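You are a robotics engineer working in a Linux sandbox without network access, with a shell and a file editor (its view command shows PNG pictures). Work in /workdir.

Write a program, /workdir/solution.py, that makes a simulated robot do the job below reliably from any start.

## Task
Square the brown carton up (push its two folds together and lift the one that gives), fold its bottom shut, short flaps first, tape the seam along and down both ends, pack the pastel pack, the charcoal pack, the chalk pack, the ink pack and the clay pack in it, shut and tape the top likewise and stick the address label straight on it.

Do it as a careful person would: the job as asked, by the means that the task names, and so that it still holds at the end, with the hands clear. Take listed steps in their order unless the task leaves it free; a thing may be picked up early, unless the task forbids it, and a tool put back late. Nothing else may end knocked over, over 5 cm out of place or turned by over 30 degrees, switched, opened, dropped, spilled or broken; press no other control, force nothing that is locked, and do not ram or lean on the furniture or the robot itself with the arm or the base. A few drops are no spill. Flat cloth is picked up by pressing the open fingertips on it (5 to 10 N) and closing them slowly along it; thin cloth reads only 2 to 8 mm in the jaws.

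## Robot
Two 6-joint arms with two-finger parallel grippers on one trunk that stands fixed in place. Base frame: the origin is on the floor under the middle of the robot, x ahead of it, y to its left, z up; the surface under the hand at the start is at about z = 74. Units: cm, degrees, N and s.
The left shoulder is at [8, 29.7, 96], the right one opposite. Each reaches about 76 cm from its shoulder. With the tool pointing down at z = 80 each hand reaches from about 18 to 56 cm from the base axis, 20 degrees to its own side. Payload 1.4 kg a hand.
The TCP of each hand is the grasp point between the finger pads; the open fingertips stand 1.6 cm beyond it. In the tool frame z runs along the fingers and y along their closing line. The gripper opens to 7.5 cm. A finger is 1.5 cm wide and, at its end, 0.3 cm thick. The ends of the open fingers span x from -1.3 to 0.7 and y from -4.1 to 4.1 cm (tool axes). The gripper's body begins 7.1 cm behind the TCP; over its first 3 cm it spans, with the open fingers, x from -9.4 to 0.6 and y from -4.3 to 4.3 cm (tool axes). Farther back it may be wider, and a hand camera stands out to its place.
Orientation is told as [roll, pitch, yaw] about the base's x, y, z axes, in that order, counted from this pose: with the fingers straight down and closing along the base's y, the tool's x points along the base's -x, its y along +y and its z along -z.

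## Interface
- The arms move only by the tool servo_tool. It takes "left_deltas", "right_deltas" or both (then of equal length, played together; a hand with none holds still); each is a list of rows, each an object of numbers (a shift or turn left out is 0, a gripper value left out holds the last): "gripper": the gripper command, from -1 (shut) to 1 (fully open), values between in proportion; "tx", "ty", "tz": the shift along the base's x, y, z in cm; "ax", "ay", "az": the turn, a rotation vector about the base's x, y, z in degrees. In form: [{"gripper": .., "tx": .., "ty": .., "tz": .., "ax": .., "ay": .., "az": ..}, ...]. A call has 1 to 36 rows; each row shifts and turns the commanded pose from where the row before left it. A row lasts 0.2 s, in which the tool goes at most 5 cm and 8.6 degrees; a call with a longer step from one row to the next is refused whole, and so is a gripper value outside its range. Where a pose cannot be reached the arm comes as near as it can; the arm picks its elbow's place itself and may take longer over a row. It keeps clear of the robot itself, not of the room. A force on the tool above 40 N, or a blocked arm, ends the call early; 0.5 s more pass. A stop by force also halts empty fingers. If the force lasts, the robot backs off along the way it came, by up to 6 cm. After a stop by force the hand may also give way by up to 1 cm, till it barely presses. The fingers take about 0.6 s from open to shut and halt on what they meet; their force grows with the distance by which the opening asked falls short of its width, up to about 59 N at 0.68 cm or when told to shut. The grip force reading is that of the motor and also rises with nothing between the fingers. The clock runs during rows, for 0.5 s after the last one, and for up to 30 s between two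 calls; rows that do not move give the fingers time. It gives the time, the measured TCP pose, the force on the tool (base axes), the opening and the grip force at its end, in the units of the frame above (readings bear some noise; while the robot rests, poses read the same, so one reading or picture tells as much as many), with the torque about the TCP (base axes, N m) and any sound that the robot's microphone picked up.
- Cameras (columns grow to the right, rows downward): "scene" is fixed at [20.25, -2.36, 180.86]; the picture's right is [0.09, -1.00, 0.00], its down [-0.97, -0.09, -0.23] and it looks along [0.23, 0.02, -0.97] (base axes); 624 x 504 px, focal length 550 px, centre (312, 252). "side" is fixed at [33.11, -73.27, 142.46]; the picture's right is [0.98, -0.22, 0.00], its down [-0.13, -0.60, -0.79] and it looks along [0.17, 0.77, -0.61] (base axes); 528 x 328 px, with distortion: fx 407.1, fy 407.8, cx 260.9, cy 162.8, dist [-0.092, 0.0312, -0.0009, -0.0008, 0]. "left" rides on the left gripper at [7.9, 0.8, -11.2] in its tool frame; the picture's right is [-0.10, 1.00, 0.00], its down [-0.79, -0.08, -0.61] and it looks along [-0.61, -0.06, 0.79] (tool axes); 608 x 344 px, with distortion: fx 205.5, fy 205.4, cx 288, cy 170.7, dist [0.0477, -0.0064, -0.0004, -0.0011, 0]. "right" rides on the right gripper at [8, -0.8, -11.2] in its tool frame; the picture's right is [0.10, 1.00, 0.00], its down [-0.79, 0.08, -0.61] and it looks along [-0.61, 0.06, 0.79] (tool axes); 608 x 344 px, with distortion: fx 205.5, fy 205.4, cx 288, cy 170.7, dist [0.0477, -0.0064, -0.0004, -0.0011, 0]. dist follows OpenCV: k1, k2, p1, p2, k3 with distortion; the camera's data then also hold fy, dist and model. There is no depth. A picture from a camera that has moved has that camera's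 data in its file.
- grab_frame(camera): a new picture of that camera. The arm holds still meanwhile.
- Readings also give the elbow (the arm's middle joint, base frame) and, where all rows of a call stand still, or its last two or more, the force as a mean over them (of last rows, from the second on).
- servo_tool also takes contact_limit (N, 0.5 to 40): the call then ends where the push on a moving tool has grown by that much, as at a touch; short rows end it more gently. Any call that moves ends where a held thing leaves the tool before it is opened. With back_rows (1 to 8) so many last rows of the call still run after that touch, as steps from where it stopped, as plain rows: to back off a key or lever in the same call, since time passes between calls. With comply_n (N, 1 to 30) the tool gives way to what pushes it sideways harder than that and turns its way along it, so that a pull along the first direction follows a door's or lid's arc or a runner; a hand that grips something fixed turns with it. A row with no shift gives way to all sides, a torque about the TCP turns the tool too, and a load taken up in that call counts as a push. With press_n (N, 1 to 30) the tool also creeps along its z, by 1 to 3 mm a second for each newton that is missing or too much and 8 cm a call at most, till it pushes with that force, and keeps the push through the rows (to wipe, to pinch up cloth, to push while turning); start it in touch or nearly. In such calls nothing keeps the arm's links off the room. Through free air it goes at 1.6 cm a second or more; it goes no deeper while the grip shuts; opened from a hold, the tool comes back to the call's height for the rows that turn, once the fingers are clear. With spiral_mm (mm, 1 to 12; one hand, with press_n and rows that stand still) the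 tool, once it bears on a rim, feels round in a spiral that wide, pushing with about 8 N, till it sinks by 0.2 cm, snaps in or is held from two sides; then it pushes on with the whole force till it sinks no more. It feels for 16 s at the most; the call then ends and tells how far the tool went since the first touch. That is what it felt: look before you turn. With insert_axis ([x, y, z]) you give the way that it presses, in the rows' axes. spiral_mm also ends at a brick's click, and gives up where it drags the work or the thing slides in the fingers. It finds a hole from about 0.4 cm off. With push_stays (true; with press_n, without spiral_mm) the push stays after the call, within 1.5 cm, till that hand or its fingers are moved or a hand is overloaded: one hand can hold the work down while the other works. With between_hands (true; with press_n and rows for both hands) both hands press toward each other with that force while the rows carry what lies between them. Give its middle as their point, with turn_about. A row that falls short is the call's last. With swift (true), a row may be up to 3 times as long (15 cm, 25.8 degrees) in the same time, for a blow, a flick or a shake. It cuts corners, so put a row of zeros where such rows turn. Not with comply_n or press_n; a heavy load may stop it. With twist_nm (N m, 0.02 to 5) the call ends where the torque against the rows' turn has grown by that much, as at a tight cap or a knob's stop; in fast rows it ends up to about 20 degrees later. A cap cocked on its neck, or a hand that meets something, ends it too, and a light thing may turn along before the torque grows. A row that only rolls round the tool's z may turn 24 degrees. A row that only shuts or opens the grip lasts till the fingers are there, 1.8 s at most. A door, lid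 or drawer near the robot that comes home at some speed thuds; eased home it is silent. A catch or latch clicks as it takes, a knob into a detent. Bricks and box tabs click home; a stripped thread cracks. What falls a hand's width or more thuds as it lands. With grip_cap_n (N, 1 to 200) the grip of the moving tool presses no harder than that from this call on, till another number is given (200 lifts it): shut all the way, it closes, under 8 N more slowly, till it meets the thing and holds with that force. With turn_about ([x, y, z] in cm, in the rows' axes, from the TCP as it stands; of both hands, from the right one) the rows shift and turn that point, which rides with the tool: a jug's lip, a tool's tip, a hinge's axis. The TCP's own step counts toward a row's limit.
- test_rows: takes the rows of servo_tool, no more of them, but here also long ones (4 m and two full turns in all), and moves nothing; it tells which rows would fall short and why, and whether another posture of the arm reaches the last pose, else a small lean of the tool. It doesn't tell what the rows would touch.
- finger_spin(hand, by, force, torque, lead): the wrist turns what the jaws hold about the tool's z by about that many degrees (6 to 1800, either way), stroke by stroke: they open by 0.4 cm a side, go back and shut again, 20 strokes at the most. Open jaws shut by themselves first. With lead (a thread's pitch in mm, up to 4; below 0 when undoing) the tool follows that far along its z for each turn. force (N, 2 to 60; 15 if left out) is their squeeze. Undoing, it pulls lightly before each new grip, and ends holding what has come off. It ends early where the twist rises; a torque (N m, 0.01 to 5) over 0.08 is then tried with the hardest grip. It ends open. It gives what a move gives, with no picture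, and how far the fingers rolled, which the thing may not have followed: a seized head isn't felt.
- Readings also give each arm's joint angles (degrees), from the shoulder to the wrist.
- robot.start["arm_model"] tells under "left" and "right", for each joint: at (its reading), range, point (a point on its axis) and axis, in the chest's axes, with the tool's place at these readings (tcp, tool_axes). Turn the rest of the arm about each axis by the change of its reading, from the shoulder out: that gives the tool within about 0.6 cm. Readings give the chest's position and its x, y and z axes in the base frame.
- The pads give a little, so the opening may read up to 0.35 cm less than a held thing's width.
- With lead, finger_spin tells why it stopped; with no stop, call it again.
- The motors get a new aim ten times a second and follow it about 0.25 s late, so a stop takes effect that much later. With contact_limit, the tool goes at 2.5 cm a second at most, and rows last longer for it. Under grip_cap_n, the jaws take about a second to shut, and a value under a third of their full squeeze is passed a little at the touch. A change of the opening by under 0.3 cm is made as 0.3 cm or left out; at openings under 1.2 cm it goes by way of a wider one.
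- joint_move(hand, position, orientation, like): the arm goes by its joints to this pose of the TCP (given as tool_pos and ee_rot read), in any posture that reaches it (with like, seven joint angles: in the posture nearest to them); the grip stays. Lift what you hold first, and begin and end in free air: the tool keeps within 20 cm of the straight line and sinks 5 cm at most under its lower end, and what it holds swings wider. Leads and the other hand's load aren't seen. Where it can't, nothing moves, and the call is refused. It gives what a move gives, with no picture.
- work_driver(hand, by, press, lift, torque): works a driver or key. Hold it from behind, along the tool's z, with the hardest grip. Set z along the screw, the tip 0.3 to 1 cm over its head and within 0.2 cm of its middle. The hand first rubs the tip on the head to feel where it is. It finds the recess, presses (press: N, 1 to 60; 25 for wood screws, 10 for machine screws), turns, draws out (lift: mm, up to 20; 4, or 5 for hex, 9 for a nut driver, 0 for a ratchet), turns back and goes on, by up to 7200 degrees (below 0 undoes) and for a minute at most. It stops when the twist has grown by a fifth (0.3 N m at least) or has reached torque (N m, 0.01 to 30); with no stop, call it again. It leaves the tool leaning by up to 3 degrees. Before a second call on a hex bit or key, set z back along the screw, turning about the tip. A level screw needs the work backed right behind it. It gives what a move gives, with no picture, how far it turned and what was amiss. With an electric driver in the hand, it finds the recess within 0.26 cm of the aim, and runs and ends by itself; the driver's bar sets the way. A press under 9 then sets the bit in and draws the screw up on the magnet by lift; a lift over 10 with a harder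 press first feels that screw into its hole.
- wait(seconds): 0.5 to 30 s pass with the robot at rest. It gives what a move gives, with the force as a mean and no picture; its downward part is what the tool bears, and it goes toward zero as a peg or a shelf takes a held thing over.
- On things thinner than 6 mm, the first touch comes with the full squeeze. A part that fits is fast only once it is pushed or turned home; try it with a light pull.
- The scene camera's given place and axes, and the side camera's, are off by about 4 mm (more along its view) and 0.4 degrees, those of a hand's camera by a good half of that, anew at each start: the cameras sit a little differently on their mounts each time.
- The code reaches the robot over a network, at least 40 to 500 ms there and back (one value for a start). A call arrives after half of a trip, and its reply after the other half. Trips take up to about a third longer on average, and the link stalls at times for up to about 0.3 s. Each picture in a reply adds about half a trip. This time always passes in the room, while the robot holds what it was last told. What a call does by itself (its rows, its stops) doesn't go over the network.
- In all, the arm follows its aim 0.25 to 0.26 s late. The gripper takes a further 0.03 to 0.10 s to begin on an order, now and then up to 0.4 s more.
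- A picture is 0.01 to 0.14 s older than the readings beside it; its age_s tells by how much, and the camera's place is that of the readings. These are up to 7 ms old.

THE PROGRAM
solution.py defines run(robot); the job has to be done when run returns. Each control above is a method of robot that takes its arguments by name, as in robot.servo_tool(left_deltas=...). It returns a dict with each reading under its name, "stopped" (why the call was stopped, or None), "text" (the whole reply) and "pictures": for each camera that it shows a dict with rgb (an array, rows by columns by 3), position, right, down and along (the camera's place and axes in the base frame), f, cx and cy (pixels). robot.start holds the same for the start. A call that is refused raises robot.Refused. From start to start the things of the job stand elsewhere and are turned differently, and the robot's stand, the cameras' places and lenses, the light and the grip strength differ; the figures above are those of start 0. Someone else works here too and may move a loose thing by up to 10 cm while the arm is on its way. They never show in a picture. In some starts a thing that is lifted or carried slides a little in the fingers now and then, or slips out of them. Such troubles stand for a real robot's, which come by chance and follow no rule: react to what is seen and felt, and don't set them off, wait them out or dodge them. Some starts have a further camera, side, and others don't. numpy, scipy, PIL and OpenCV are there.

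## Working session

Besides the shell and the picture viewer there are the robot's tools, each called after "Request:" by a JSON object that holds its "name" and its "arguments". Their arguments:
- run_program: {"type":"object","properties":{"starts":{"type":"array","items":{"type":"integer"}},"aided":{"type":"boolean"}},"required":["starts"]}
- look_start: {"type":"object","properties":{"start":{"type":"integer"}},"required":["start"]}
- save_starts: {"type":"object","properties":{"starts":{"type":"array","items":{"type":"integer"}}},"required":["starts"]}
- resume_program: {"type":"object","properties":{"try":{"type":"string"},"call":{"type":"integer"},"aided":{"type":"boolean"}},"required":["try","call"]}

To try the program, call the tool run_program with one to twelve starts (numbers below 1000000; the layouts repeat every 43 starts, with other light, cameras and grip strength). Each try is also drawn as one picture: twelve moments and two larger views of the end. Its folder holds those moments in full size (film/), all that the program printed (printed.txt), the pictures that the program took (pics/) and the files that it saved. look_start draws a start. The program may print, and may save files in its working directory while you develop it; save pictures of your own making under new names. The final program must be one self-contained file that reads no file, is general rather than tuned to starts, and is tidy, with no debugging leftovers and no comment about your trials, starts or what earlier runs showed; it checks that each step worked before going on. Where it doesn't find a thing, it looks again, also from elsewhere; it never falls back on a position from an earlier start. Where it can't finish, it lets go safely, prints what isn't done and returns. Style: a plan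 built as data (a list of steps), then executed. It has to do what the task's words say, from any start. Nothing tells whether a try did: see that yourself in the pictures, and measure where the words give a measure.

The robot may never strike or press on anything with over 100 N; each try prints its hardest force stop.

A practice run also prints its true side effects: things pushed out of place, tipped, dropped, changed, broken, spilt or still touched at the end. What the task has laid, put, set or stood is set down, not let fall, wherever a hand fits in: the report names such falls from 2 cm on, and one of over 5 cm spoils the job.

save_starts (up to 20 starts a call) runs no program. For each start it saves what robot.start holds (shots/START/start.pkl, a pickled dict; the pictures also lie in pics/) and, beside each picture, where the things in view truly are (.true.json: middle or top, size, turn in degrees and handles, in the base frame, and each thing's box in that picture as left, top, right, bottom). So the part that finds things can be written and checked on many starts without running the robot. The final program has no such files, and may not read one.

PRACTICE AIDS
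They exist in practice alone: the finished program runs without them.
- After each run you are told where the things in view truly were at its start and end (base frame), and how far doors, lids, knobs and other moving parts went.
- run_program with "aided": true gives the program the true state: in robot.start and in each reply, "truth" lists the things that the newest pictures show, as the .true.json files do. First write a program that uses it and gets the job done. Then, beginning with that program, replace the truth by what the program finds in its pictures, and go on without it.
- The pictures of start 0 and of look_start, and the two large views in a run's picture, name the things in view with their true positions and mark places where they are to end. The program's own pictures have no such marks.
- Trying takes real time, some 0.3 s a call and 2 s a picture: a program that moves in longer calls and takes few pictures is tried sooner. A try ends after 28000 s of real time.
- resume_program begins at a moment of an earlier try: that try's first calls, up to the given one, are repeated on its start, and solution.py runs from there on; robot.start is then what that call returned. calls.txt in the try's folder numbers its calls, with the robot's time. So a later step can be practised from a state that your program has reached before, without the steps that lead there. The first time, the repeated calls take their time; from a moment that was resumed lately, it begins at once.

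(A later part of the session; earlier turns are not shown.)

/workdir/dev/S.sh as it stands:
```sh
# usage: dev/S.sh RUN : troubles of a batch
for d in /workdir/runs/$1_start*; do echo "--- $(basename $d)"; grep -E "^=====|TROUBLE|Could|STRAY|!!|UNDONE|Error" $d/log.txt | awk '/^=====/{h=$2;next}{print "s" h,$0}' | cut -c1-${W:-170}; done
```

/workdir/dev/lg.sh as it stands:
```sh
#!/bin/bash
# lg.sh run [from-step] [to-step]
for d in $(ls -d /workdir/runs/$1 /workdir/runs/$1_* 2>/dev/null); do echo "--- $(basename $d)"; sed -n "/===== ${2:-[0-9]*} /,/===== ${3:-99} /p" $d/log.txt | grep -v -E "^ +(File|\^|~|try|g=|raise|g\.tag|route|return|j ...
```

Request:
{"name": "run_program", "arguments": {"starts": [115,102,103,106,121], "aided": true}}

```text
start 115: the program ran to its end; ended at 1074 s after 643 calls; force stops 0; side effects: parcel front top is still touched; picture: runs/149_start115/film.png
truly, at the start (base frame, cm): brown carton middle [40.6, 6.0, 74.2], turned -85.0 degrees; pastel pack middle [29.2, 23.3, 75.2], turned 174.0 degrees; brown carton inside top [36.1, 5.6, 81.8], turned -85.0 degrees; charcoal pack middle [43.9, 35.9, 75.1], turned -95.0 degrees; chalk pack middle [39.6, 26.4, 75.4], turned -155.0 degrees; ink pack middle [62.1, 13.7, 76.0], turned -42.0 degrees; clay pack middle [61.2, 28.3, 75.2], turned 158.0 degrees; address label middle [66.6, -20.1, 81.5], turned -86.0 degrees; brown carton back bottom flap middle [33.0, -9.7, 75.1], turned to 0.0 degrees (shut 90.0, open 0.0); brown carton front bottom flap middle [31.7, 5.3, 74.2], turned to 0.0 degrees (shut 90.0, open 0.0); brown carton back wall middle [41.8, -9.0, 75.1], turned to 178.0 degrees (shut 90.0, open 0.0); brown carton left bottom flap middle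 [31.8, 8.8, 74.8], turned to 0.0 degrees (shut 90.0, open 0.0); brown carton left wall middle [40.3, 9.5, 74.8], turned to 2.0 degrees (shut 90.0, open 0.0); brown carton back top flap middle [50.7, -8.2, 75.1], turned to 0.0 degrees (shut 90.0, open 0.0); brown carton left top flap middle [48.8, 10.2, 74.8], turned to 0.0 degrees (shut 90.0, open 0.0); brown carton front top flap middle [49.4, 6.7, 74.2], turned to 0.0 degrees (shut 90.0, open 0.0)
truly, at the end (base frame, cm): brown carton middle [30.0, 0.3, 79.2], turned 90.0 degrees; pastel pack middle [41.3, 0.9, 75.9], turned 180.0 degrees; brown carton inside top [37.7, 0.3, 74.8], turned 90.0 degrees; charcoal pack middle [34.8, -0.6, 75.8], turned 179.0 degrees; chalk pack middle [34.3, -1.0, 78.3], turned -89.0 degrees; ink pack middle [41.8, -0.6, 79.1], turned 0.0 degrees; clay pack middle [33.7, 0.5, 80.9], turned -90.0 degrees; address label middle [66.6, -20.1, 81.5], turned -86.0 degrees; brown carton left top flap middle [37.5, -7.1, 85.4], turned to 66.4 degrees (shut 90.0, open 0.0); brown carton front top flap middle [30.0, 0.3, 88.1], turned to -0.0 degrees (shut 90.0, open 0.0); brown carton right top flap middle [37.9, 7.9, 83.7], turned to 93.5 degrees (shut 90.0, open 0.0); brown carton left wall middle [37.6, -10.6, 79.2], turned to 87.5 degrees (shut 90.0, open 0.0); brown carton left bottom flap middle [37.5, -6.8, 74.5], turned to 89.7 degrees (shut 90.0, open 0.0); brown carton back top flap middle [45.4, 0.8, 88.1], turned to -1.4 degrees (shut 90.0, open 0.0); brown carton front bottom flap middle [33.8, 0.3, 74.2], turned to 90.0 degrees (shut 90.0, open 0.0); brown carton right bottom flap middle [37.9, 7.9, 74.5], turned to 89.7 degrees (shut 90.0, open 0.0)
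truly, parts that move: brown carton back bottom flap turns from 90 (shut) to 0 (open) degrees: 0 at the start, -0.7 to 90.4 on the way, 90 at the end; brown carton front bottom flap turns from 90 (shut) to 0 (open) degrees: 0 at the start, -13.2 to 90.4 on the way, 90 at the end; brown carton back wall turns from 90 (shut) to 0 (open) degrees: 178 at the start, 45 to 178 on the way, 92.5 at the end; brown carton left bottom flap turns from 90 (shut) to 0 (open) degrees: 0 at the start, 0 to 157.1 on the way, 89.7 at the end; brown carton left wall turns from 90 (shut) to 0 (open) degrees: 2 at the start, 2 to 135 on the way, 87.5 at the end; brown carton back top flap turns from 90 (shut) to 0 (open) degrees: 0 at the start, -3.3 to 4.1 on the way, -1.4 at the end; brown carton left top flap turns from 90 (shut) to 0 (open) degrees: 0 at the start, -1.8 to 111.1 on the way, 66.4 at the end; brown carton front top flap turns from 90 (shut) to 0 (open) degrees: 0 at the start, -0.5 to 2 on the way, -0 at the end

start 102: the program ran to its end; ended at 1005 s after 593 calls; force stops 0; side effects: parcel front top is still touched; ink pack was let fall 2 cm into its place; picture: runs/149_start102/film.png
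truly, at the start (base frame, cm): brown carton middle [50.5, 5.5, 74.2], turned -90.0 degrees; pastel pack middle [38.3, 22.4, 75.2], turned 107.0 degrees; brown carton inside top [46.0, 5.5, 81.8], turned -90.0 degrees; charcoal pack middle [44.0, 35.0, 75.1], turned -93.0 degrees; chalk pack middle [48.6, 22.9, 75.4], turned -11.0 degrees; ink pack middle [53.8, 36.6, 76.0], turned -18.0 degrees; clay pack middle [74.2, 21.0, 75.2], turned -14.0 degrees; address label middle [74.5, -21.0, 81.5], turned -90.0 degrees; brown carton back bottom flap middle [41.6, -9.5, 75.1], turned to 0.0 degrees (shut 90.0, open 0.0); brown carton right bottom flap middle [42.0, -13.0, 74.4], turned to -0.0 degrees (shut 90.0, open 0.0); brown carton left bottom flap middle [42.0, 9.0, 74.8], turned to 0.0 degrees (shut 90.0, open 0.0); brown carton front bottom flap middle [41.6, 5.5, 74.2], turned to 0.0 degrees (shut 90.0, open 0.0); brown carton left wall middle [50.5, 9.0, 74.8], turned to 2.0 degrees (shut 90.0, open 0.0); brown carton back wall middle [50.5, -9.5, 75.1], turned to 178.0 degrees (shut 90.0, open 0.0); brown carton right wall middle [50.5, -13.0, 74.4], turned to 2.0 degrees (shut 90.0, open 0.0); brown carton left top flap middle [59.0, 9.0, 74.8], turned to 0.0 degrees (shut 90.0, open 0.0)
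truly, at the end (base frame, cm): brown carton middle [33.9, 4.2, 79.2], turned 90.0 degrees; pastel pack middle [45.2, 3.5, 75.9], turned -2.0 degrees; brown carton inside top [41.6, 4.1, 74.8], turned 90.0 degrees; charcoal pack middle [38.0, 3.8, 75.8], turned 180.0 degrees; chalk pack middle [38.3, 4.0, 78.4], turned 91.0 degrees; ink pack middle [45.6, 4.4, 79.1], turned -177.0 degrees; clay pack middle [38.5, 4.0, 81.0], turned 88.0 degrees; address label middle [74.5, -21.0, 81.5], turned -90.0 degrees; brown carton front top flap middle [33.9, 4.2, 88.1], turned to -1.0 degrees (shut 90.0, open 0.0); brown carton left top flap middle [41.6, -3.4, 83.8], turned to 92.2 degrees (shut 90.0, open 0.0); brown carton right top flap middle [41.6, 11.4, 83.5], turned to 96.5 degrees (shut 90.0, open 0.0); brown carton left wall middle [41.5, -7.2, 79.2], turned to 90.6 degrees (shut 90.0, open 0.0); brown carton right wall middle [41.7, 15.2, 79.2], turned to 90.6 degrees (shut 90.0, open 0.0); brown carton left bottom flap middle [41.6, -3.4, 74.5], turned to 89.7 degrees (shut 90.0, open 0.0); brown carton back top flap middle [49.4, 3.8, 88.1], turned to -1.4 degrees (shut 90.0, open 0.0); brown carton front bottom flap middle [37.8, 4.1, 74.2], turned to 90.0 degrees (shut 90.0, open 0.0)
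truly, parts that move: brown carton back bottom flap turns from 90 (shut) to 0 (open) degrees: 0 at the start, -1.1 to 90.8 on the way, 90 at the end; brown carton right bottom flap turns from 90 (shut) to 0 (open) degrees: -0 at the start, -1.6 to 159.1 on the way, 89.7 at the end; brown carton left bottom flap turns from 90 (shut) to 0 (open) degrees: 0 at the start, 0 to 166.2 on the way, 89.7 at the end; brown carton front bottom flap turns from 90 (shut) to 0 (open) degrees: 0 at the start, -13 to 90.7 on the way, 90 at the end; brown carton left wall turns from 90 (shut) to 0 (open) degrees: 2 at the start, 2 to 135 on the way, 90.6 at the end; brown carton back wall turns from 90 (shut) to 0 (open) degrees: 178 at the start, 45 to 178 on the way, 89.4 at the end; brown carton right wall turns from 90 (shut) to 0 (open) degrees: 2 at the start, 2 to 99.8 on the way, 90.6 at the end; brown carton left top flap turns from 90 (shut) to 0 (open) degrees: 0 at the start, -0.5 to 157.6 on the way, 92.2 at the end

start 103: the program ran to its end; ended at 916 s after 535 calls; force stops 0; side effects: parcel front top is still touched; picture: runs/149_start103/film.png
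truly, at the start (base frame, cm): brown carton middle [36.8, 7.4, 74.2], turned -69.0 degrees; pastel pack middle [37.8, 30.2, 75.2], turned -24.0 degrees; brown carton inside top [32.6, 5.8, 81.8], turned -69.0 degrees; charcoal pack middle [27.7, 33.7, 75.1], turned -8.0 degrees; chalk pack middle [61.2, 5.8, 75.4], turned 133.0 degrees; ink pack middle [47.7, 33.6, 76.0], turned 17.0 degrees; clay pack middle [56.2, 34.7, 75.2], turned 132.0 degrees; address label middle [68.7, -22.9, 81.5], turned -108.0 degrees; brown carton front bottom flap middle [28.5, 4.2, 74.2], turned to 0.0 degrees (shut 90.0, open 0.0); brown carton back bottom flap middle [33.9, -9.8, 75.1], turned to 0.0 degrees (shut 90.0, open 0.0); brown carton left bottom flap middle [27.6, 7.6, 74.8], turned to 0.0 degrees (shut 90.0, open 0.0); brown carton right bottom flap middle [35.6, -12.9, 74.4], turned to -0.0 degrees (shut 90.0, open 0.0); brown carton back wall middle [42.2, -6.6, 75.1], turned to 178.0 degrees (shut 90.0, open 0.0); brown carton left wall middle [35.5, 10.7, 74.8], turned to 2.0 degrees (shut 90.0, open 0.0); brown carton right wall middle [43.5, -9.9, 74.4], turned to 2.0 degrees (shut 90.0, open 0.0); brown carton left top flap middle [43.4, 13.7, 74.8], turned to 0.0 degrees (shut 90.0, open 0.0)
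truly, at the end (base frame, cm): brown carton middle [33.7, 0.5, 79.2], turned 91.0 degrees; pastel pack middle [44.0, -0.2, 75.8], turned 179.0 degrees; brown carton inside top [41.4, 0.6, 74.8], turned 91.0 degrees; charcoal pack middle [37.4, 1.2, 75.8], turned -179.0 degrees; chalk pack middle [38.1, 1.4, 78.4], turned 89.0 degrees; ink pack middle [45.3, 0.4, 78.9], turned -178.0 degrees; clay pack middle [37.5, -2.9, 79.2], turned -102.0 degrees; address label middle [68.7, -22.9, 81.5], turned -108.0 degrees; brown carton front top flap middle [33.6, 0.5, 88.1], turned to -1.0 degrees (shut 90.0, open 0.0); brown carton left top flap middle [41.5, -6.9, 83.8], turned to 91.0 degrees (shut 90.0, open 0.0); brown carton right top flap middle [41.2, 7.9, 83.6], turned to 94.6 degrees (shut 90.0, open 0.0); brown carton left wall middle [41.5, -10.7, 79.2], turned to 91.0 degrees (shut 90.0, open 0.0); brown carton right wall middle [41.2, 11.7, 79.2], turned to 91.0 degrees (shut 90.0, open 0.0); brown carton left bottom flap middle [41.5, -6.9, 74.5], turned to 89.8 degrees (shut 90.0, open 0.0); brown carton back top flap middle [49.2, 0.4, 88.1], turned to -1.4 degrees (shut 90.0, open 0.0); brown carton front bottom flap middle [37.5, 0.6, 74.2], turned to 90.1 degrees (shut 90.0, open 0.0)
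truly, parts that move: brown carton front bottom flap turns from 90 (shut) to 0 (open) degrees: 0 at the start, -15.3 to 90.8 on the way, 90.1 at the end; brown carton back bottom flap turns from 90 (shut) to 0 (open) degrees: 0 at the start, -1.5 to 90.7 on the way, 90.1 at the end; brown carton left bottom flap turns from 90 (shut) to 0 (open) degrees: 0 at the start, 0 to 166.6 on the way, 89.8 at the end; brown carton right bottom flap turns from 90 (shut) to 0 (open) degrees: -0 at the start, -1.8 to 167 on the way, 89.8 at the end; brown carton back wall turns from 90 (shut) to 0 (open) degrees: 178 at the start, 45 to 178 on the way, 89 at the end; brown carton left wall turns from 90 (shut) to 0 (open) degrees: 2 at the start, 2 to 135 on the way, 91 at the end; brown carton right wall turns from 90 (shut) to 0 (open) degrees: 2 at the start, 2 to 95.8 on the way, 91 at the end; brown carton left top flap turns from 90 (shut) to 0 (open) degrees: 0 at the start, -1.4 to 154.4 on the way, 91 at the end

start 106: the program ran to its end; ended at 922 s after 470 calls; force stops 4, the hardest at 43 N; side effects: none; picture: runs/149_start106/film.png
truly, at the start (base frame, cm): brown carton middle [50.9, 10.1, 74.2], turned -87.0 degrees; pastel pack middle [42.5, 30.3, 75.2], turned 96.0 degrees; brown carton inside top [46.5, 9.9, 81.8], turned -87.0 degrees; charcoal pack middle [50.8, 42.1, 75.1], turned 160.0 degrees; chalk pack middle [57.6, 30.9, 75.4], turned -60.0 degrees; ink pack middle [71.7, 13.9, 76.0], turned -165.0 degrees; clay pack middle [71.4, 38.5, 75.2], turned 33.0 degrees; address label middle [75.1, -21.0, 81.5], turned -93.0 degrees; brown carton left bottom flap middle [42.3, 13.2, 74.8], turned to 0.0 degrees (shut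 90.0, open 0.0); brown carton back bottom flap middle [42.7, -5.3, 75.1], turned to 0.0 degrees (shut 90.0, open 0.0); brown carton front bottom flap middle [42.1, 9.7, 74.2], turned to 0.0 degrees (shut 90.0, open 0.0); brown carton right bottom flap middle [43.3, -8.8, 74.4], turned to -0.0 degrees (shut 90.0, open 0.0); brown carton left wall middle [50.8, 13.6, 74.8], turned to 2.0 degrees (shut 90.0, open 0.0); brown carton back wall middle [51.6, -4.9, 75.1], turned to 178.0 degrees (shut 90.0, open 0.0); brown carton left top flap middle [59.3, 14.0, 74.8], turned to 0.0 degrees (shut 90.0, open 0.0); brown carton front top flap middle [59.8, 10.5, 74.2], turned to 0.0 degrees (shut 90.0, open 0.0)
truly, at the end (base frame, cm): pastel pack middle [45.0, 29.9, 75.2], turned 99.0 degrees; charcoal pack middle [50.8, 42.1, 75.1], turned 160.0 degrees; chalk pack middle [57.6, 30.9, 75.4], turned -60.0 degrees; ink pack middle [71.7, 13.9, 76.0], turned -165.0 degrees; clay pack middle [71.4, 38.5, 75.2], turned 33.0 degrees; address label middle [75.1, -21.0, 81.5], turned -93.0 degrees; brown carton back top flap middle [37.6, 2.1, 89.3], turned to 3.1 degrees (shut 90.0, open 0.0); brown carton right top flap middle [37.0, 13.6, 81.9], turned to -1.2 degrees (shut 90.0, open 0.0); brown carton front top flap middle [37.6, 2.5, 74.2], turned to 0.6 degrees (shut 90.0, open 0.0); brown carton back wall middle [46.5, 2.9, 89.5], turned to 88.9 degrees (shut 90.0, open 0.0); brown carton left top flap middle [38.9, -8.8, 81.9], turned to 0.2 degrees (shut 90.0, open 0.0); brown carton right wall middle [45.5, 14.2, 81.9], turned to 91.1 degrees (shut 90.0, open 0.0); brown carton back bottom flap middle [51.5, 3.3, 85.7], turned to 90.3 degrees (shut 90.0, open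 0.0); brown carton left wall middle [47.4, -8.1, 81.9], turned to 91.1 degrees (shut 90.0, open 0.0)
truly, parts that move: brown carton left bottom flap turns from 90 (shut) to 0 (open) degrees: 0 at the start, 0 to 164.2 on the way, 93.5 at the end; brown carton back bottom flap turns from 90 (shut) to 0 (open) degrees: 0 at the start, -1.5 to 90.6 on the way, 90.3 at the end; brown carton front bottom flap turns from 90 (shut) to 0 (open) degrees: 0 at the start, -13.5 to 90.7 on the way, 90.5 at the end; brown carton right bottom flap turns from 90 (shut) to 0 (open) degrees: -0 at the start, -0.8 to 164.6 on the way, 95.8 at the end; brown carton left wall turns from 90 (shut) to 0 (open) degrees: 2 at the start, 2 to 135 on the way, 91.1 at the end; brown carton back wall turns from 90 (shut) to 0 (open) degrees: 178 at the start, 45 to 178 on the way, 88.9 at the end; brown carton left top flap turns from 90 (shut) to 0 (open) degrees: 0 at the start, 0 to 0.2 on the way, 0.2 at the end; brown carton front top flap turns from 90 (shut) to 0 (open) degrees: 0 at the start, -0.5 to 1.8 on the way, 0.6 at the end

start 121: the program ran to its end; ended at 910 s after 443 calls; force stops 0; side effects: none; picture: runs/149_start121/film.png
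truly, at the start (base frame, cm): pastel pack middle [38.4, 23.1, 75.2], turned 158.0 degrees; brown carton inside top [31.0, 5.5, 81.8], turned -90.0 degrees; charcoal pack middle [29.0, 35.0, 75.1], turned -93.0 degrees; chalk pack middle [58.2, 10.1, 75.4], turned -117.0 degrees; ink pack middle [41.7, 38.7, 76.0], turned -110.0 degrees; clay pack middle [57.5, 1.4, 75.2], turned -103.0 degrees; address label middle [59.5, -21.0, 81.5], turned -90.0 degrees; yellow t-shirt middle [43.1, -52.8, 77.2], its own corners (two of the hem, then the upper outer ends) [[43.9, -64.4, 74.2], [46.4, -50.5, 74.1], [38.4, -51.8, 74.1], [45.9, -56.8, 76.3]], the middle of its top edge [42.1, -60.8, 77.8], 20% lying open; red tape gun middle [37.4, -29.6, 76.9], turned 2.0 degrees; brown carton left bottom flap middle [27.0, 9.0, 74.8], turned to 0.0 degrees (shut 90.0, open 0.0); brown carton left wall middle [35.5, 9.0, 74.8], turned to 2.0 degrees (shut 90.0, open 0.0); brown carton front bottom flap middle [26.6, 5.5, 74.2], turned to 0.0 degrees (shut 90.0, open 0.0); brown carton left top flap middle [44.0, 9.0, 74.8], turned to 0.0 degrees (shut 90.0, open 0.0); brown carton front top flap middle [44.4, 5.5, 74.2], turned to 0.0 degrees (shut 90.0, open 0.0); brown carton right wall middle [35.5, -13.0, 74.4], turned to 2.0 degrees (shut 90.0, open 0.0); brown carton back bottom flap middle [26.6, -9.5, 75.1], turned to 0.0 degrees (shut 90.0, open 0.0)
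truly, at the end (base frame, cm): brown carton middle [32.8, 0.6, 79.2], turned 90.0 degrees; pastel pack middle [43.0, 0.9, 76.3], turned -178.0 degrees; brown carton inside top [40.5, 0.6, 74.8], turned 90.0 degrees; charcoal pack middle [29.0, 35.0, 75.1], turned -93.0 degrees; chalk pack middle [53.4, 29.5, 75.4], turned -114.0 degrees; ink pack middle [42.0, 33.1, 76.0], turned -110.0 degrees; clay pack middle [59.0, 11.7, 75.2], turned -101.0 degrees; address label middle [59.5, -21.0, 81.5], turned -90.0 degrees; brown carton front top flap middle [32.8, 0.6, 88.1], turned to 0.1 degrees (shut 90.0, open 0.0); brown carton right top flap middle [40.5, 12.0, 87.7], turned to -1.5 degrees (shut 90.0, open 0.0); brown carton right wall middle [40.5, 11.9, 79.2], turned to 89.4 degrees (shut 90.0, open 0.0); brown carton front bottom flap middle [36.6, 0.6, 74.2], turned to 90.5 degrees (shut 90.0, open 0.0); brown carton left top flap middle [40.5, -10.5, 87.7], turned to 0.1 degrees (shut 90.0, open 0.0); brown carton right bottom flap middle [40.5, 8.0, 74.7], turned to 92.7 degrees (shut 90.0, open 0.0); yellow t-shirt middle [43.1, -52.8, 77.2], its own corners (two of the hem, then the upper outer ends) [[43.9, -64.4, 74.2], [46.4, -50.5, 74.1], [38.4, -51.8, 74.1], [45.9, -56.8, 76.3]], the middle of its top edge [42.1, -60.8, 77.8], 20% lying open; red tape gun middle [36.7, -30.1, 76.9], turned 4.0 degrees
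truly, parts that move: brown carton left bottom flap turns from 90 (shut) to 0 (open) degrees: 0 at the start, 0 to 166.1 on the way, 92.6 at the end; brown carton left wall turns from 90 (shut) to 0 (open) degrees: 2 at the start, 2 to 135 on the way, 89.4 at the end; brown carton front bottom flap turns from 90 (shut) to 0 (open) degrees: 0 at the start, -14.9 to 90.9 on the way, 90.5 at the end; brown carton left top flap turns from 90 (shut) to 0 (open) degrees: 0 at the start, 0 to 0.1 on the way, 0.1 at the end; brown carton front top flap turns from 90 (shut) to 0 (open) degrees: 0 at the start, -1.3 to 1.1 on the way, 0.1 at the end; brown carton right wall turns from 90 (shut) to 0 (open) degrees: 2 at the start, 2 to 104.3 on the way, 89.4 at the end; brown carton back bottom flap turns from 90 (shut) to 0 (open) degrees: 0 at the start, -1 to 90.8 on the way, 90.5 at the end; brown carton right bottom flap turns from 90 (shut) to 0 (open) degrees: -0 at the start, -2.3 to 164.8 on the way, 92.7 at the end
```

```bash
cd /workdir; W=150 bash dev/S.sh 149 | grep -v "TROUBLE"; bash dev/lg.sh 149_start115 21 22 | grep -v "right [0-9]\|seek" | cut -c1-150 | head -40;  grep -h "swing\|pressed\|drawn\|cleared" runs/149_start10[23]/log.txt | cut -c1-150
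```

```text
--- 149_start102
s20    !! [467] stopped in row 5 (left hand): the held thing left the tool; the commanded pose is now the measured one
s20 Could not pack the clay pack: the move was stopped: stopped in row 5 (left hand): the held thing left the tool; the commanded pose is now the meas
s22 Could not fold the top's left short flap: the left flap was held up
--- 149_start103
--- 149_start106
s16    !! [364] stopped in row 11 (left hand): the force on the tool passed its limit at 43 N (the readings are from after the
s16 Could not pack the pastel pack: the move was stopped: stopped in row 11 (left hand): the force on the tool passed its limit at 43 N (the readings 
s16    !! [389] stopped in row 11 (left hand): the force on the tool passed its limit at 43 N (the readings are from after the
s16 Could not pack the pastel pack: the move was stopped: stopped in row 11 (left hand): the force on the tool passed its limit at 43 N (the readings 
s16    !! [414] stopped in row 11 (left hand): the force on the tool passed its limit at 41 N (the readings are from after the
s16 Could not pack the pastel pack: the move was stopped: stopped in row 11 (left hand): the force on the tool passed its limit at 41 N (the readings 
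s16    !! [441] stopped in row 11 (left hand): the force on the tool passed its limit at 42 N (the readings are from after the
s16 Could not pack the pastel pack: the move was stopped: stopped in row 11 (left hand): the force on the tool passed its limit at 42 N (the readings 
--- 149_start115
s21 Could not fold the top's right short flap: the right flap was held up
s21 Could not fold the top's right short flap: the right flap was held up
s21 Could not fold the top's right short flap: the right flap was held up
--- 149_start121
s13    !! [312] ["right hand out of reach, approached as far as the arm can: row 1 (row 1: the arm can't take that pose from this posture; short by 0.
s17 Could not pack the charcoal pack: the charcoal pack cannot be reached
s17 Could not pack the charcoal pack: the charcoal pack cannot be reached
s17 Could not pack the charcoal pack: the charcoal pack cannot be reached
s17 Could not pack the charcoal pack: the charcoal pack cannot be reached
--- 149_start115
===== 21 fold the top's right short flap
[468 t802] hold left 0.3 
[485 t828] bent [115. 5.7 0.2] 
[494 t843] in the swing ink -1.5 4.1 | s -1.4 b 3.9 z [77.1, 81.1] yaw -2 tilt 0
[500 t853] pressed ink [-0.6 0.2 -0.2] | s -1.2 b 4.1 z [77.1, 81.1] yaw 0 tilt 0
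[503 t855] drawn ink [-0.7 1.9 -1.2] | s -1.2 b 4.1 z [77.1, 81.1] yaw 0 tilt 0
[506 t858] cleared ink 1.7 | s -1.2 b 4.1 z [77.1, 81.1] yaw 0 tilt 0
TROUBLE [506] Failed fold_short:182
Could not fold the top's right short flap: the right flap was held up
[508 t861] rejoin left [0.6 -0.3 -0.6] [0.4 0.1 -0.2] 
===== 21 fold the top's right short flap
[516 t874] hold left 0.3 
[516 t874] rejoin right [0.1 0.1 -0.1] [0.1 -0.1 0.3] 
[531 t897] bent [116. 5.7 0.3] 
[540 t912] in the swing ink -1.5 4.1 | s -1.2 b 4.0 z [77.1, 81.1] yaw -1 tilt 0
[546 t923] pressed ink [-0.6 0.4 -0.3] | s -1.1 b 4.1 z [77.1, 81.1] yaw 0 tilt 0
[549 t926] drawn ink [-0.5 2.2 -1.6] | s -1.1 b 4.1 z [77.1, 81.1] yaw 0 tilt 0
[552 t929] cleared ink 1.7 | s -1.1 b 4.1 z [77.1, 81.1] yaw 1 tilt 0
TROUBLE [552] Failed fold_short:182
Could not fold the top's right short flap: the right flap was held up
[554 t932] rejoin left [-0. 0.1 -1.1] [1.6 1.3 -0.2] 
===== 21 fold the top's right short flap
[561 t943] hold left 0.3 
[561 t943] rejoin right [0.1 -0. 0. ] [0. 0. 0.1] 
[575 t966] bent [114.9 5.7 0.2] 
[584 t981] in the swing ink -1.5 4.1 | s -1.2 b 4.0 z [77.1, 81.1] yaw 0 tilt 0
[590 t992] pressed ink [-0.6 0.2 -0.4] | s -1.1 b 4.1 z [77.1, 81.1] yaw 0 tilt 0
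[593 t995] drawn ink [-0.4 2.3 -1.7] | s -1.1 b 4.1 z [77.1, 81.1] yaw 0 tilt 0
[596 t998] cleared ink 1.7 | s -1.1 b 4.1 z [77.1, 81.1] yaw 0 tilt 0
TROUBLE [596] Failed fold_short:182
Could not fold the top's right short flap: the right flap was held up
[598 t1000] rejoin left [0.3 0.1 -1.2] [1.6 1.2 -0.1] 
===== 21 fold the top's right short flap
[606 t1013] hold left 0.3 
[606 t1013] rejoin right [-0. 0. -0.1] [0.1 -0.1 0. ] 
[622 t1037] bent [115.4 5.7 0.2] 
===== 22 fold the top's left short flap
[556 t946] in the swing ink 1.2 3.9 | s 1.1 b 3.9 z [77.1, 81.1] yaw 3 tilt 0
[562 t957] pressed ink [-0.7  0.1 -0.4] | s 1.1 b 3.9 z [77.1, 81.1] yaw 3 tilt 0
[565 t959] drawn ink [ 0. -1.  0.] | s 0.6 b 4.0 z [77.1, 81.1] yaw 4 tilt 0
[568 t961] drawn ink [ 0.  -1.2 -0. ] | s 0.5 b 4.0 z [77.1, 81.1] yaw 4 tilt 0
[571 t964] cleared ink 1.4 | s 0.5 b 4.0 z [77.1, 81.1] yaw 4 tilt 0
```

```bash
cd /workdir; bash dev/lg.sh 149_start106 14 16 | cut -c1-150 | head -32; bash dev/lg.sh 149_start121 17 18 | cut -c1-150 | head -14; ls runs/149_start106/*.png | grep "s1[45]" | xargs -n1 basename | tr '\n' ' '; grep -n "def turn_over" -A24 parts/p6_flaps.py | grep dbg
```

```text
--- 149_start106
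===== 14 check the bottom's tape
[295 t581] seek carton [44.9 -0.3 159.7 91.1] err [-0.6 0.2 0.7] fb91 rb98
[298 t593] seek carton [44.9 -0.4 159.9 92. ] err [-0.6 0.2 0.9] fb91 lb95 rb98
[303 t602] seek carton [42.1 0.4 112.9 91.5] err [-0.6 0. 1.9] fb91 lb95 rb98
[303 t602] steer 52.4 False 25 [42. 0. 112.] [42. 0. 112.] [42.1 0.4 112.9] 
[305 t605] seek carton [42.1 0.4 112.8 90.9] err [-0.6 0.1 1.8] fb91 lb95 rb98
[308 t612] seek carton [42.1 0.5 112.7 91.2] err [-0.6 0.2 1.7] fb91 lb95 rb98
[314 t621] seek carton [42. 0.2 86.2 91.2] err [-0.6 0.1 1.2] fb91 lb95 rb98
[314 t621] steer 42 False 10 [42. 0. 90.] [42. 0. 90.] [42. 0.2 86.2] 
[316 t623] seek carton [42.5 -0.1 90. 91.9] err [-0.5 0.1 2. ] fb91 lb95 rb98
[316 t623] steer 42 False 10 [42. 0. 90.] [42. -0.2 93.1] [42.5 -0.1 90. ] 
[318 t626] seek carton [42.4 0.1 89.4 91.3] err [-0.6 0.1 0.4] fb91 lb95 rb98
[320 t630] left [65. 62. 62. 63. 65. 60. -0. -0. 1.] 
[322 t633] right [35. 33. 36. 43. 48. 2. 0. -1. 1.] 
[323 t633] tape [70. 70.1 71.7 69.1 69.5 69.9 67.8 67.4 67. 65. ] 
===== 15 turn it over
[324 t633] seek carton [42.5 0.1 89.7 91.4] err [-0.5 0.1 0.7] fb91 lb95 rb98
[327 t641] seek carton [42.4 0.1 89.3 91.8] err [-0.6 0.1 0.3] lb95 rb98
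[335 t657] hung 
[340 t667] left [7. 7. 4. 3. -1. -1. -1. -0. -2.] 
[341 t667] seek carton [41.6 -0.6 92.5 87.3] err [-4.4 -0.8 1.5] bt10 lb94 rb96
===== 16 pack the pastel pack
--- 149_start121
===== 17 pack the charcoal pack
[389 t741] seek carton [40.7 0.6 90.4 90. ] err [0.2 -0. 0.4] rb93
[390 t741] seek charcoal None 
[392 t750] seek charcoal [40.8 45. 178.2] err [11.8 10. 1.2]
[394 t770] seek near ink [41.8 38.8 340.2] err [0.1 0.1 0.2]
[397 t775] drag ink [41.6 38.6 339.1] [-0.8 -6.6 0. ] 20.0 [15.3 -13.1 -21.2] 
[400 t780] dragged ink [41.3 33.9 81.2] 
[401 t780] seek near ink [42.2 33. 340.2] err [0.2 -0.1 0.2]
TROUBLE [401] Failed pack:268 > seize:150 > reach_for:145
Could not pack the charcoal pack: the charcoal pack cannot be reached
[403 t799] rejoin left [0.2 0.2 -1.1] [-0.3 -0. -0.3] 
===== 17 pack the charcoal pack
[406 t802] seek carton [40.7 0.6 90.4 90. ] 
p056_s14_scene.png p057_s14_scene.png p058_s14_scene.png p059_s14_scene.png p060_s14_scene.png p061_s14_scene.png p062_s14_scene.png p063_s14_scene.png p064_s14_left.png p065_s14_right.png p066_s14_scene.png p067_s15_scene.png p068_s15_scene.png p069_s15_left.png p070_s15_scene.png 314-    dbg(job, "hung", "truth")
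```

```bash
cd /workdir && wc -l parts/* && cat parts/p6_flaps.py
```

```text
    99 parts/p0_head.py
   362 parts/p1_motion.py
   157 parts/p2_sight.py
   262 parts/p3_things.py
   235 parts/p4_job.py
   309 parts/p5_square.py
   321 parts/p6_flaps.py
   428 parts/p7_tape.py
   300 parts/p8_packs.py
   207 parts/p9_plan.py
  2680 total


# ---------------------------------------------------------------- the flaps

FACE = vec(0.4, 0, 1.6)


def other(hand):
    return "right" if hand == "left" else "left"


def short_grip(job, depth):
    """The left hand's pose on the upright short flap at its end."""
    along, across = axes(job.places["carton"])
    rotation = frame(sin(28) * across - cos(28) * Z, -across)
    point = at_height(job.places["carton"], job.crease + 3) + HALF_LONG * along + 0.5 * across
    return backed(placing(TIP, point, rotation), (4.5 - depth) / cos(28))


def long_grip(job, depth):
    """The right hand's pose on the upright near long flap."""
    along, across = axes(job.places["carton"])
    lean = 44 - 1.3 * depth
    point = at_height(job.places["carton"], job.crease + 7.85 - depth) + (0.6 * depth - 9.7) * along - HALF_SHORT * across
    return placing(TIP, point, frame(sin(lean) * along - cos(lean) * Z, -along))


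def hold_flap(job, hand, grip):
    """Holds the carton still by an upright flap."""
    if hand in job.anchors:
        return
    for _ in range(3):
        job.travel(hand, grip(job, -2), width=5, hold=1)
        if job.anchors or not job.moved("carton"):
            break
    job.line(hand, shifted(grip(job, 4.5), job.aim[hand][0] - job.pose(hand)[0]), speed=2, hold=1)
    job.settle(hand, grip(job, 4.5)[0], 0.3, 1)
    job.grip(hand, 0, grip_cap_n=200)
    dbg(job, "hold", hand, job.width(hand), "truth")
    if not 0.1 < job.width(hand) < 1:
        raise Failed("the fingers missed the flap")
    job.anchors.add(hand)


def leave_flap(job, hand, grip):
    if hand in job.anchors:
        job.grip(hand, 5)
        job.line(hand, grip(job, -2))
        job.anchors.remove(hand)


def at_long_wall(job, hand):
    """The tool's axes and the spot of it that touches. The left hand leans in along the far wall, the right one against the near wall."""
    along, across = axes(job.places["carton"])
    if hand == "left":
        return turn(along, -5) @ frame(-sin(53) * along - cos(53) * Z, along), FACE
    return leaning(heading(across), 36, 85), TIP


class Bender:
    """Pushes a flap over with shut fingertips. It feels where they are, and adapts its push so that they do not slide."""

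    # How far to bend, the first force, the angle by which the flap may run ahead, the fingertips' last distance from the
    # crease, and how far the wall gives way unfelt for each newton.
    WAYS = {"left": (153, 6, 6, 5.8, 0), "right": (153, 6, 6, 5.8, 0), "far": (87, 8.3, 3, 4.7, 0.06), "near": (87, 8.3, 3, 5.2, 0.06)}

    def __init__(self, job, name):
        self.job, self.name, self.short, self.hand = job, name, name in SIDE, {"far": "left", "near": "right"}.get(name, name)
        self.until, self.force, self.lead, self.last_radius, self.give = self.WAYS[name]
        self.along, self.across = axes(job.places["carton"])
        self.end = SIDE[self.hand] * self.along
        self.out, self.edge = (self.end, self.across) if self.short else (SIDE[self.hand] * self.across, self.end)
        self.hinge = at_height(job.places["carton"], job.crease)
        self.hinge += HALF_LONG * self.out if self.short else HALF_SHORT * self.out + 0.8 * self.end + 0.35 * Z
        self.angle, self.farther, self.aside, self.drift = job.flaps[name], 0, 0, 0 * Z

    def flap(self, angle):
        return cos(angle) * Z - sin(angle) * self.out

    def crease(self, angle, force):
        return self.hinge + self.drift - self.give * force * cos(angle) * self.out

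    def radius(self, angle):
        return np.interp(angle, (25, 70), (5.8 if self.short else 5.6, self.last_radius))

    def contact(self, angle):
        """The tool's axes, and the spot of it that touches."""
        if not self.short:
            return at_long_wall(self.job, self.hand)
        lean, spin = np.interp(angle, (0, 60, 80, 100, 130, 160), (28, 34, 38, 40, 28, 12)), np.interp(angle, (15, 60), (0, 90))
        rotation = turn(self.along, -10) @ frame(-sin(lean) * self.end - cos(lean) * Z, sin(spin) * self.end - cos(spin) * self.across)
        return rotation, vec(0.4 * sin(spin), 0, 1.6)

    def aim(self, angle, force=0, off=0, held_as=None):
        rotation, spot = self.contact(angle if held_as is None else held_as)
        point = self.crease(angle, force) + self.aside * self.edge
        point += (self.radius(angle) + self.farther) * self.flap(angle) - (0.3 + off) * self.flap(angle + 90)
        return bearing(self.hand, spot, point, rotation, force * self.flap(angle + 90))

    def way(self):
        return self.hand, [self.aim(0, off=2.7)] + [self.aim(angle) for angle in range(0, self.until, 20)]

    def feel(self, goal, force):
        """The flap's angle, and how far the fingertips are from the crease and from their place along it."""
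        arm = self.job.spot(self.hand, self.contact(goal)[1]) + 0.3 * self.flap(goal + 90) - self.crease(goal, force)
        return goal + wrap(np.degrees(np.arctan2(-arm @ self.out, arm[2])) - goal), np.hypot(arm @ self.out, arm[2]), arm @ self.edge

    def bend(self, backing, drift):
        """Bends the flap step by step as far as it goes, and tells whether the fingers stayed on it.

        The other hand takes the push: backing gives its aim for a level force, and drift how far the carton has given way.
        """
        job, hand, force, angles = self.job, self.hand, self.force, [0] * 4
        approach = [self.aim(angle, off=2.7) for angle in np.linspace(0, self.angle, int(self.angle / 20) + 2)]
        job.travel(hand, approach[0], width=0)
        job.line(hand, *approach[1:], speed=2)
        job.settle(hand, approach[-1][0], 0.3, 1)
        lag = (job.aim[hand][0] - approach[-1][0]) * self.short
        self.farther, self.aside = lag @ self.flap(self.angle), lag @ self.edge
        steps = [(self.angle, 0), (self.angle + 15, 0.6 * force), (self.angle + 23, force)]
        for _ in range(24):
            job.follow({hand: [self.aim(*step) for step in steps], other(hand): [backing(push * cos(angle)) for angle, push in steps]},
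                       speed=1.2, spin=5)
            self.drift, goal = drift(), steps[-1][0]
            self.angle, reach, off = self.feel(goal, force)
            dbg(job, self.name, round(goal), round(self.angle), reach, off, force, self.farther, self.drift @ self.out, *["truth"] * (not self.short))
            if not 2.8 < reach < 7.7 or not self.short and self.angle > 102:
                job.flaps[self.name] = max(job.flaps[self.name], 0.62 * goal)
                break
            job.flaps[self.name] = max(job.flaps[self.name], 0.62 * self.angle - 3)
            angles.append(self.angle)
            if self.angle > self.until or (95 if self.short else 72) < self.angle < angles[-5] + 3:
                return True
            force = np.clip(force + 0.12 * (goal + self.lead - self.angle), 3, 13)
            kept, most = (1, 1.4) if self.short else (0.6, 0.6)
            self.farther = np.clip(kept * self.farther + 0.45 * (self.radius(self.angle) - reach), -1.2, most)
            self.aside = np.clip(self.aside - 0.5 * off, -1.5, 1.5) * self.short
            steps = [(min(self.angle + 10, self.until + 7), force)]
        return False

    def finish(self, bent):
        """Holds the bent flap till its crease has set, and lets it spring back."""
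        job = self.job
        if not bent:
            here = job.pose(self.hand)
            job.line(self.hand, here, shifted(here, 4 * Z), shifted(here, self.out + 9 * Z), speed=2)
            raise Failed(f"the fingers slid off the {self.name} flap")
        job.wait(3 if self.short else 5)
        dbg(job, "bent", vec(*self.feel(self.angle, 0)), "truth")
        self.farther = self.aside = 0
        steps = [(at, off) for at, off in ((130, 0), (100, 0), (75, 1), (55, 2.5)) if at < self.angle] + [(30, 5)]
        job.line(self.hand, *[self.aim(at, off=off, held_as=min(max(at, 125), self.angle)) for at, off in steps], speed=2)
        job.note("carton", job.places["carton"])


def keep_in_reach(job, name):
    """Looks at the carton, and steers it back if it stands so that the hands cannot hold it and fold a short flap."""
    job.find("carton")
    ways = [("left", [short_grip(job, -2)]), ("right", [long_grip(job, -2)]), Bender(job, name).way()]
    if any(min(job.room(hand, poses, 0, ("carton", *PACKS))) < 0 for hand, poses in ways):
        steer(job, 96, 0.8)


def fold_short(job, name):
    """Bends a short flap far in, so that it springs back to level. The other hand holds an upright flap."""
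    anchor, grips = other(name), {"left": short_grip, "right": long_grip}
    if job.flaps[name] > 88:
        return
    if not job.anchors:
        keep_in_reach(job, name)
    hold_flap(job, anchor, grips[anchor])
    leave_flap(job, name, grips[name])
    bender, rest, origin = Bender(job, name), job.aim[anchor], job.pose(anchor)[0]
    bent = bender.bend(lambda push: pushing(anchor, rest, 0 * Z, 0.6 * push * bender.out),
                       lambda: (job.pose(anchor)[0] - origin) * (1, 1, 0))
    job.line(anchor, rest)
    bender.finish(bent)
    if bender.angle < 135 and job.failures < 3:
        if job.crease == UPRIGHT:
            leave_flap(job, anchor, grips[anchor])
            clear_swing(job, SIDE[name])
        raise Failed(f"the {name} flap was held up")


def behind_wall(job, hand, force=0, off=0, up=0):
    """The aim with which shut fingers back a long wall at its crease: the left hand's the far one, the right hand's the near one."""
    along, across = axes(job.places["carton"])
    (rotation, spot), (s, thick) = at_long_wall(job, hand), ((-0.5, 1.2) if hand == "left" else (1, 0.3))
    point = at_height(job.places["carton"], job.crease - 2 + up) + s * along + (HALF_SHORT + thick + off) * SIDE[hand] * across
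    return bearing(hand, spot, point, rotation, -force * (SIDE[hand] * across + 0.25 * Z))


def fold_long(job, name):
    """Folds a long flap while the other hand backs the opposite wall."""
    hand = "right" if name == "far" else "left"
    leave_flap(job, "right", long_grip)
    steer(job, TAPING_YAW, 1.2 if name == "far" else 1.8)
    for _ in range(3):
        job.travel(hand, behind_wall(job, hand, 0, 2.5, 3), width=0, hold=1)
        if not job.moved("carton"):
            break
    job.line(hand, behind_wall(job, hand, 0, 2), hold=1, speed=1.5)
    job.settle(hand, behind_wall(job, hand, 0, 2)[0], 0.3, 1)
    job.line(hand, behind_wall(job, hand), speed=0.7)
    bender, wall = Bender(job, name), behind_wall(job, hand)[0]
    bent = bender.bend(lambda push: behind_wall(job, hand, 0.8 * push), lambda: (job.pose(hand)[0] - wall) @ bender.out * bender.out)
    job.line(hand, behind_wall(job, hand), behind_wall(job, hand, 0, 3), behind_wall(job, hand, 0, 3, 5))
    bender.finish(bent)


# ---------------------------------------------------------------- moving the carton between two fingertips

PIVOT_Z = 82.6


class Clamp:
    """Holds the carton with shut fingertips on the middles of its end walls, or of its sides.

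    Fingers that lean by 42 degrees or less get a hold on the card; flatter ones reach farther, but slide.
    """

    def __init__(self, job, z, lean, roll, force, swing=10, sideways=False):
        self.job, self.z, self.lean, self.roll, self.force, self.swing, self.sideways = job, z, lean, roll, force, swing, sideways

    def axis(self, place, limit=(0, 180)):
        return axes((0, 0, np.clip(place[2] - 90 * self.sideways, *limit)))[0]

    def pose(self, hand, place, off=0, up=0):
        side, half = SIDE[hand], HALF_SHORT if self.sideways else HALF_LONG
        facing = self.axis(place, vec(69, 111) + 11 * side)
        rotation = turn(facing, -self.swing) @ leaning(heading(-side * facing), self.lean, -self.roll * side)
        return placing(TIP, at_height(place, self.z + up) + (half + 0.5 + off) * side * self.axis(place), rotation)

    def reaches(self, *places):
        rooms = [self.job.room(hand, [self.pose(hand, place, off) for place in places for off in (0, 2.5)], 0, ("carton", *PACKS))
                 for hand in SIDE]
        return all(joints > 0 and gap > -0.5 for joints, gap in rooms)

    def carry(self, places, up=0, share=1, speed=1, spin=4, hold=1, **options):
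        lift = 0.45 * Z * (up > 1)
        self.job.follow({hand: [pushing(hand, self.pose(hand, place, 0, up), TIP, lift - share * self.force * side * self.axis(place))
                                for place in places] for hand, side in SIDE.items()}, speed, spin, hold=hold, **options)

    def take(self):
        job = self.job
        for _ in range(3):
            for hand in SIDE:
                job.travel(hand, self.pose(hand, job.places["carton"], 2.5), width=0, hold=1)
            if not job.moved("carton"):
                break
        place = job.places["carton"][:3]
        for hand in SIDE:
            job.settle(hand, self.pose(hand, place, 2.5)[0], 0.25, 1)
        for share in (0, 1):
            self.carry([place], share=share, hold=share)
        return place

    def leave(self, place):
        self.job.follow({hand: [self.pose(hand, place, off, up) for off, up in ((0, 0), (2.5, 0), (3, 3))] for hand in SIDE}, speed=1.5)
        self.job.note("carton", place)


def choose_clamp(job, place, goal):
    """A hold that brings the carton to a goal, or else as far towards it as can be, and that place."""
    z, lean, force = job.crease - 2.5, np.interp(job.work[0], (41, 43.5), (50, 56)), 5.5 if job.crease == BOTTOM_UP else 8
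    way = vec(*goal[:2], max(goal[2], 112) if place[2] > 120 else goal[2]) - place
    outward = vec(*-3 * axes(place)[0][:2], np.clip(way[2], -10, 10))
    for to in place + np.array([way, way + (2, -0.5, 0), 0.6 * way, 0.3 * way, outward]):
        for swing in (10, 25, 40, -10):
            for fits, clamp in ((max(place[2], to[2]) < 120, Clamp(job, z, 42, 70, force, swing)),
                                (min(place[2], to[2]) > 120 and to[2] > place[2] - 12, Clamp(job, z, 42, 70, force, swing, True)),
                                (True, Clamp(job, z, lean, 10, force, swing))):
                if fits and clamp.reaches(place, to):
                    return clamp, to
    raise Failed("the carton is out of reach")


def astray(place, goal):
    """How far a place is from a goal, in shares of what does no harm."""
    return max(norm((place - goal)[:2]) / 2.5, abs(place[2] - goal[2]) / 5)


def steer(job, yaw, slack=1):
    """Slides and turns the carton to the work place, unless it is near enough. The fingers lead it by as much as it trails."""
    goal = vec(*job.work, yaw)
    for passes in range(7):
        place = job.find("carton")[:3]
        if astray(place, goal) < slack + 0.15 * passes:
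            return
        if passes == 6:
            raise Failed("the carton would not follow the fingers")
        clamp, to = choose_clamp(job, place, goal)
        aim, ahead = clamp.take(), to
        for _ in range(4):
            clamp.carry(np.linspace(aim, ahead, int(astray(aim, ahead) / 3) + 2)[1:], speed=1.2, hold=2)
            job.note("carton", ahead)
            job.seek(job.view(), "carton")
            before, place, aim = place, job.places["carton"][:3], ahead
            ahead = to + np.clip(aim + 0.8 * (to - place) - to, (-2.5, -2.5, -16), (2.5, 2.5, 16))
            dbg(job, "steer", clamp.lean, clamp.sideways, clamp.swing, to, aim, place)
            if not 0.5 < astray(place, to) < astray(before, to) + 0.3 or clamp.lean > 45 or not clamp.reaches(ahead):
                break
        clamp.leave((aim + place) / 2)


def turn_over(job):
    """Lifts the carton by its ends, below its middle, so that its shut end swings down."""
    steer(job, 90, 1.8)
    x, clamp = max(min(job.work[0], 40), job.front + 9), Clamp(job, PIVOT_Z, 42, 70, 7, 20)
    goal = vec(x - 1, max(job.work[1], 1.5 * (x - 40)), 90)
    clamp.carry(np.linspace(clamp.take(), goal, 4)[1:], hold=0)
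    for clamp.swing, hold in ((20, 1), (-20, 3), (0, 1)):
        clamp.carry([goal], 7.4, spin=5, hold=hold)
    dbg(job, "hung", "truth")
    clamp.carry([goal], 2.5, hold=0)
    clamp.carry([goal], 0, speed=0.3, may_stop=True)
    clamp.leave(goal)
    if all(tape_leg(job, hand)[:, 0].min() > LEG_CONTRAST for hand in SIDE):
        raise Failed("the carton did not swing over")
    job.crease, job.flaps = UPRIGHT, dict.fromkeys(FLAPS, 0)
    job.find("carton")
```

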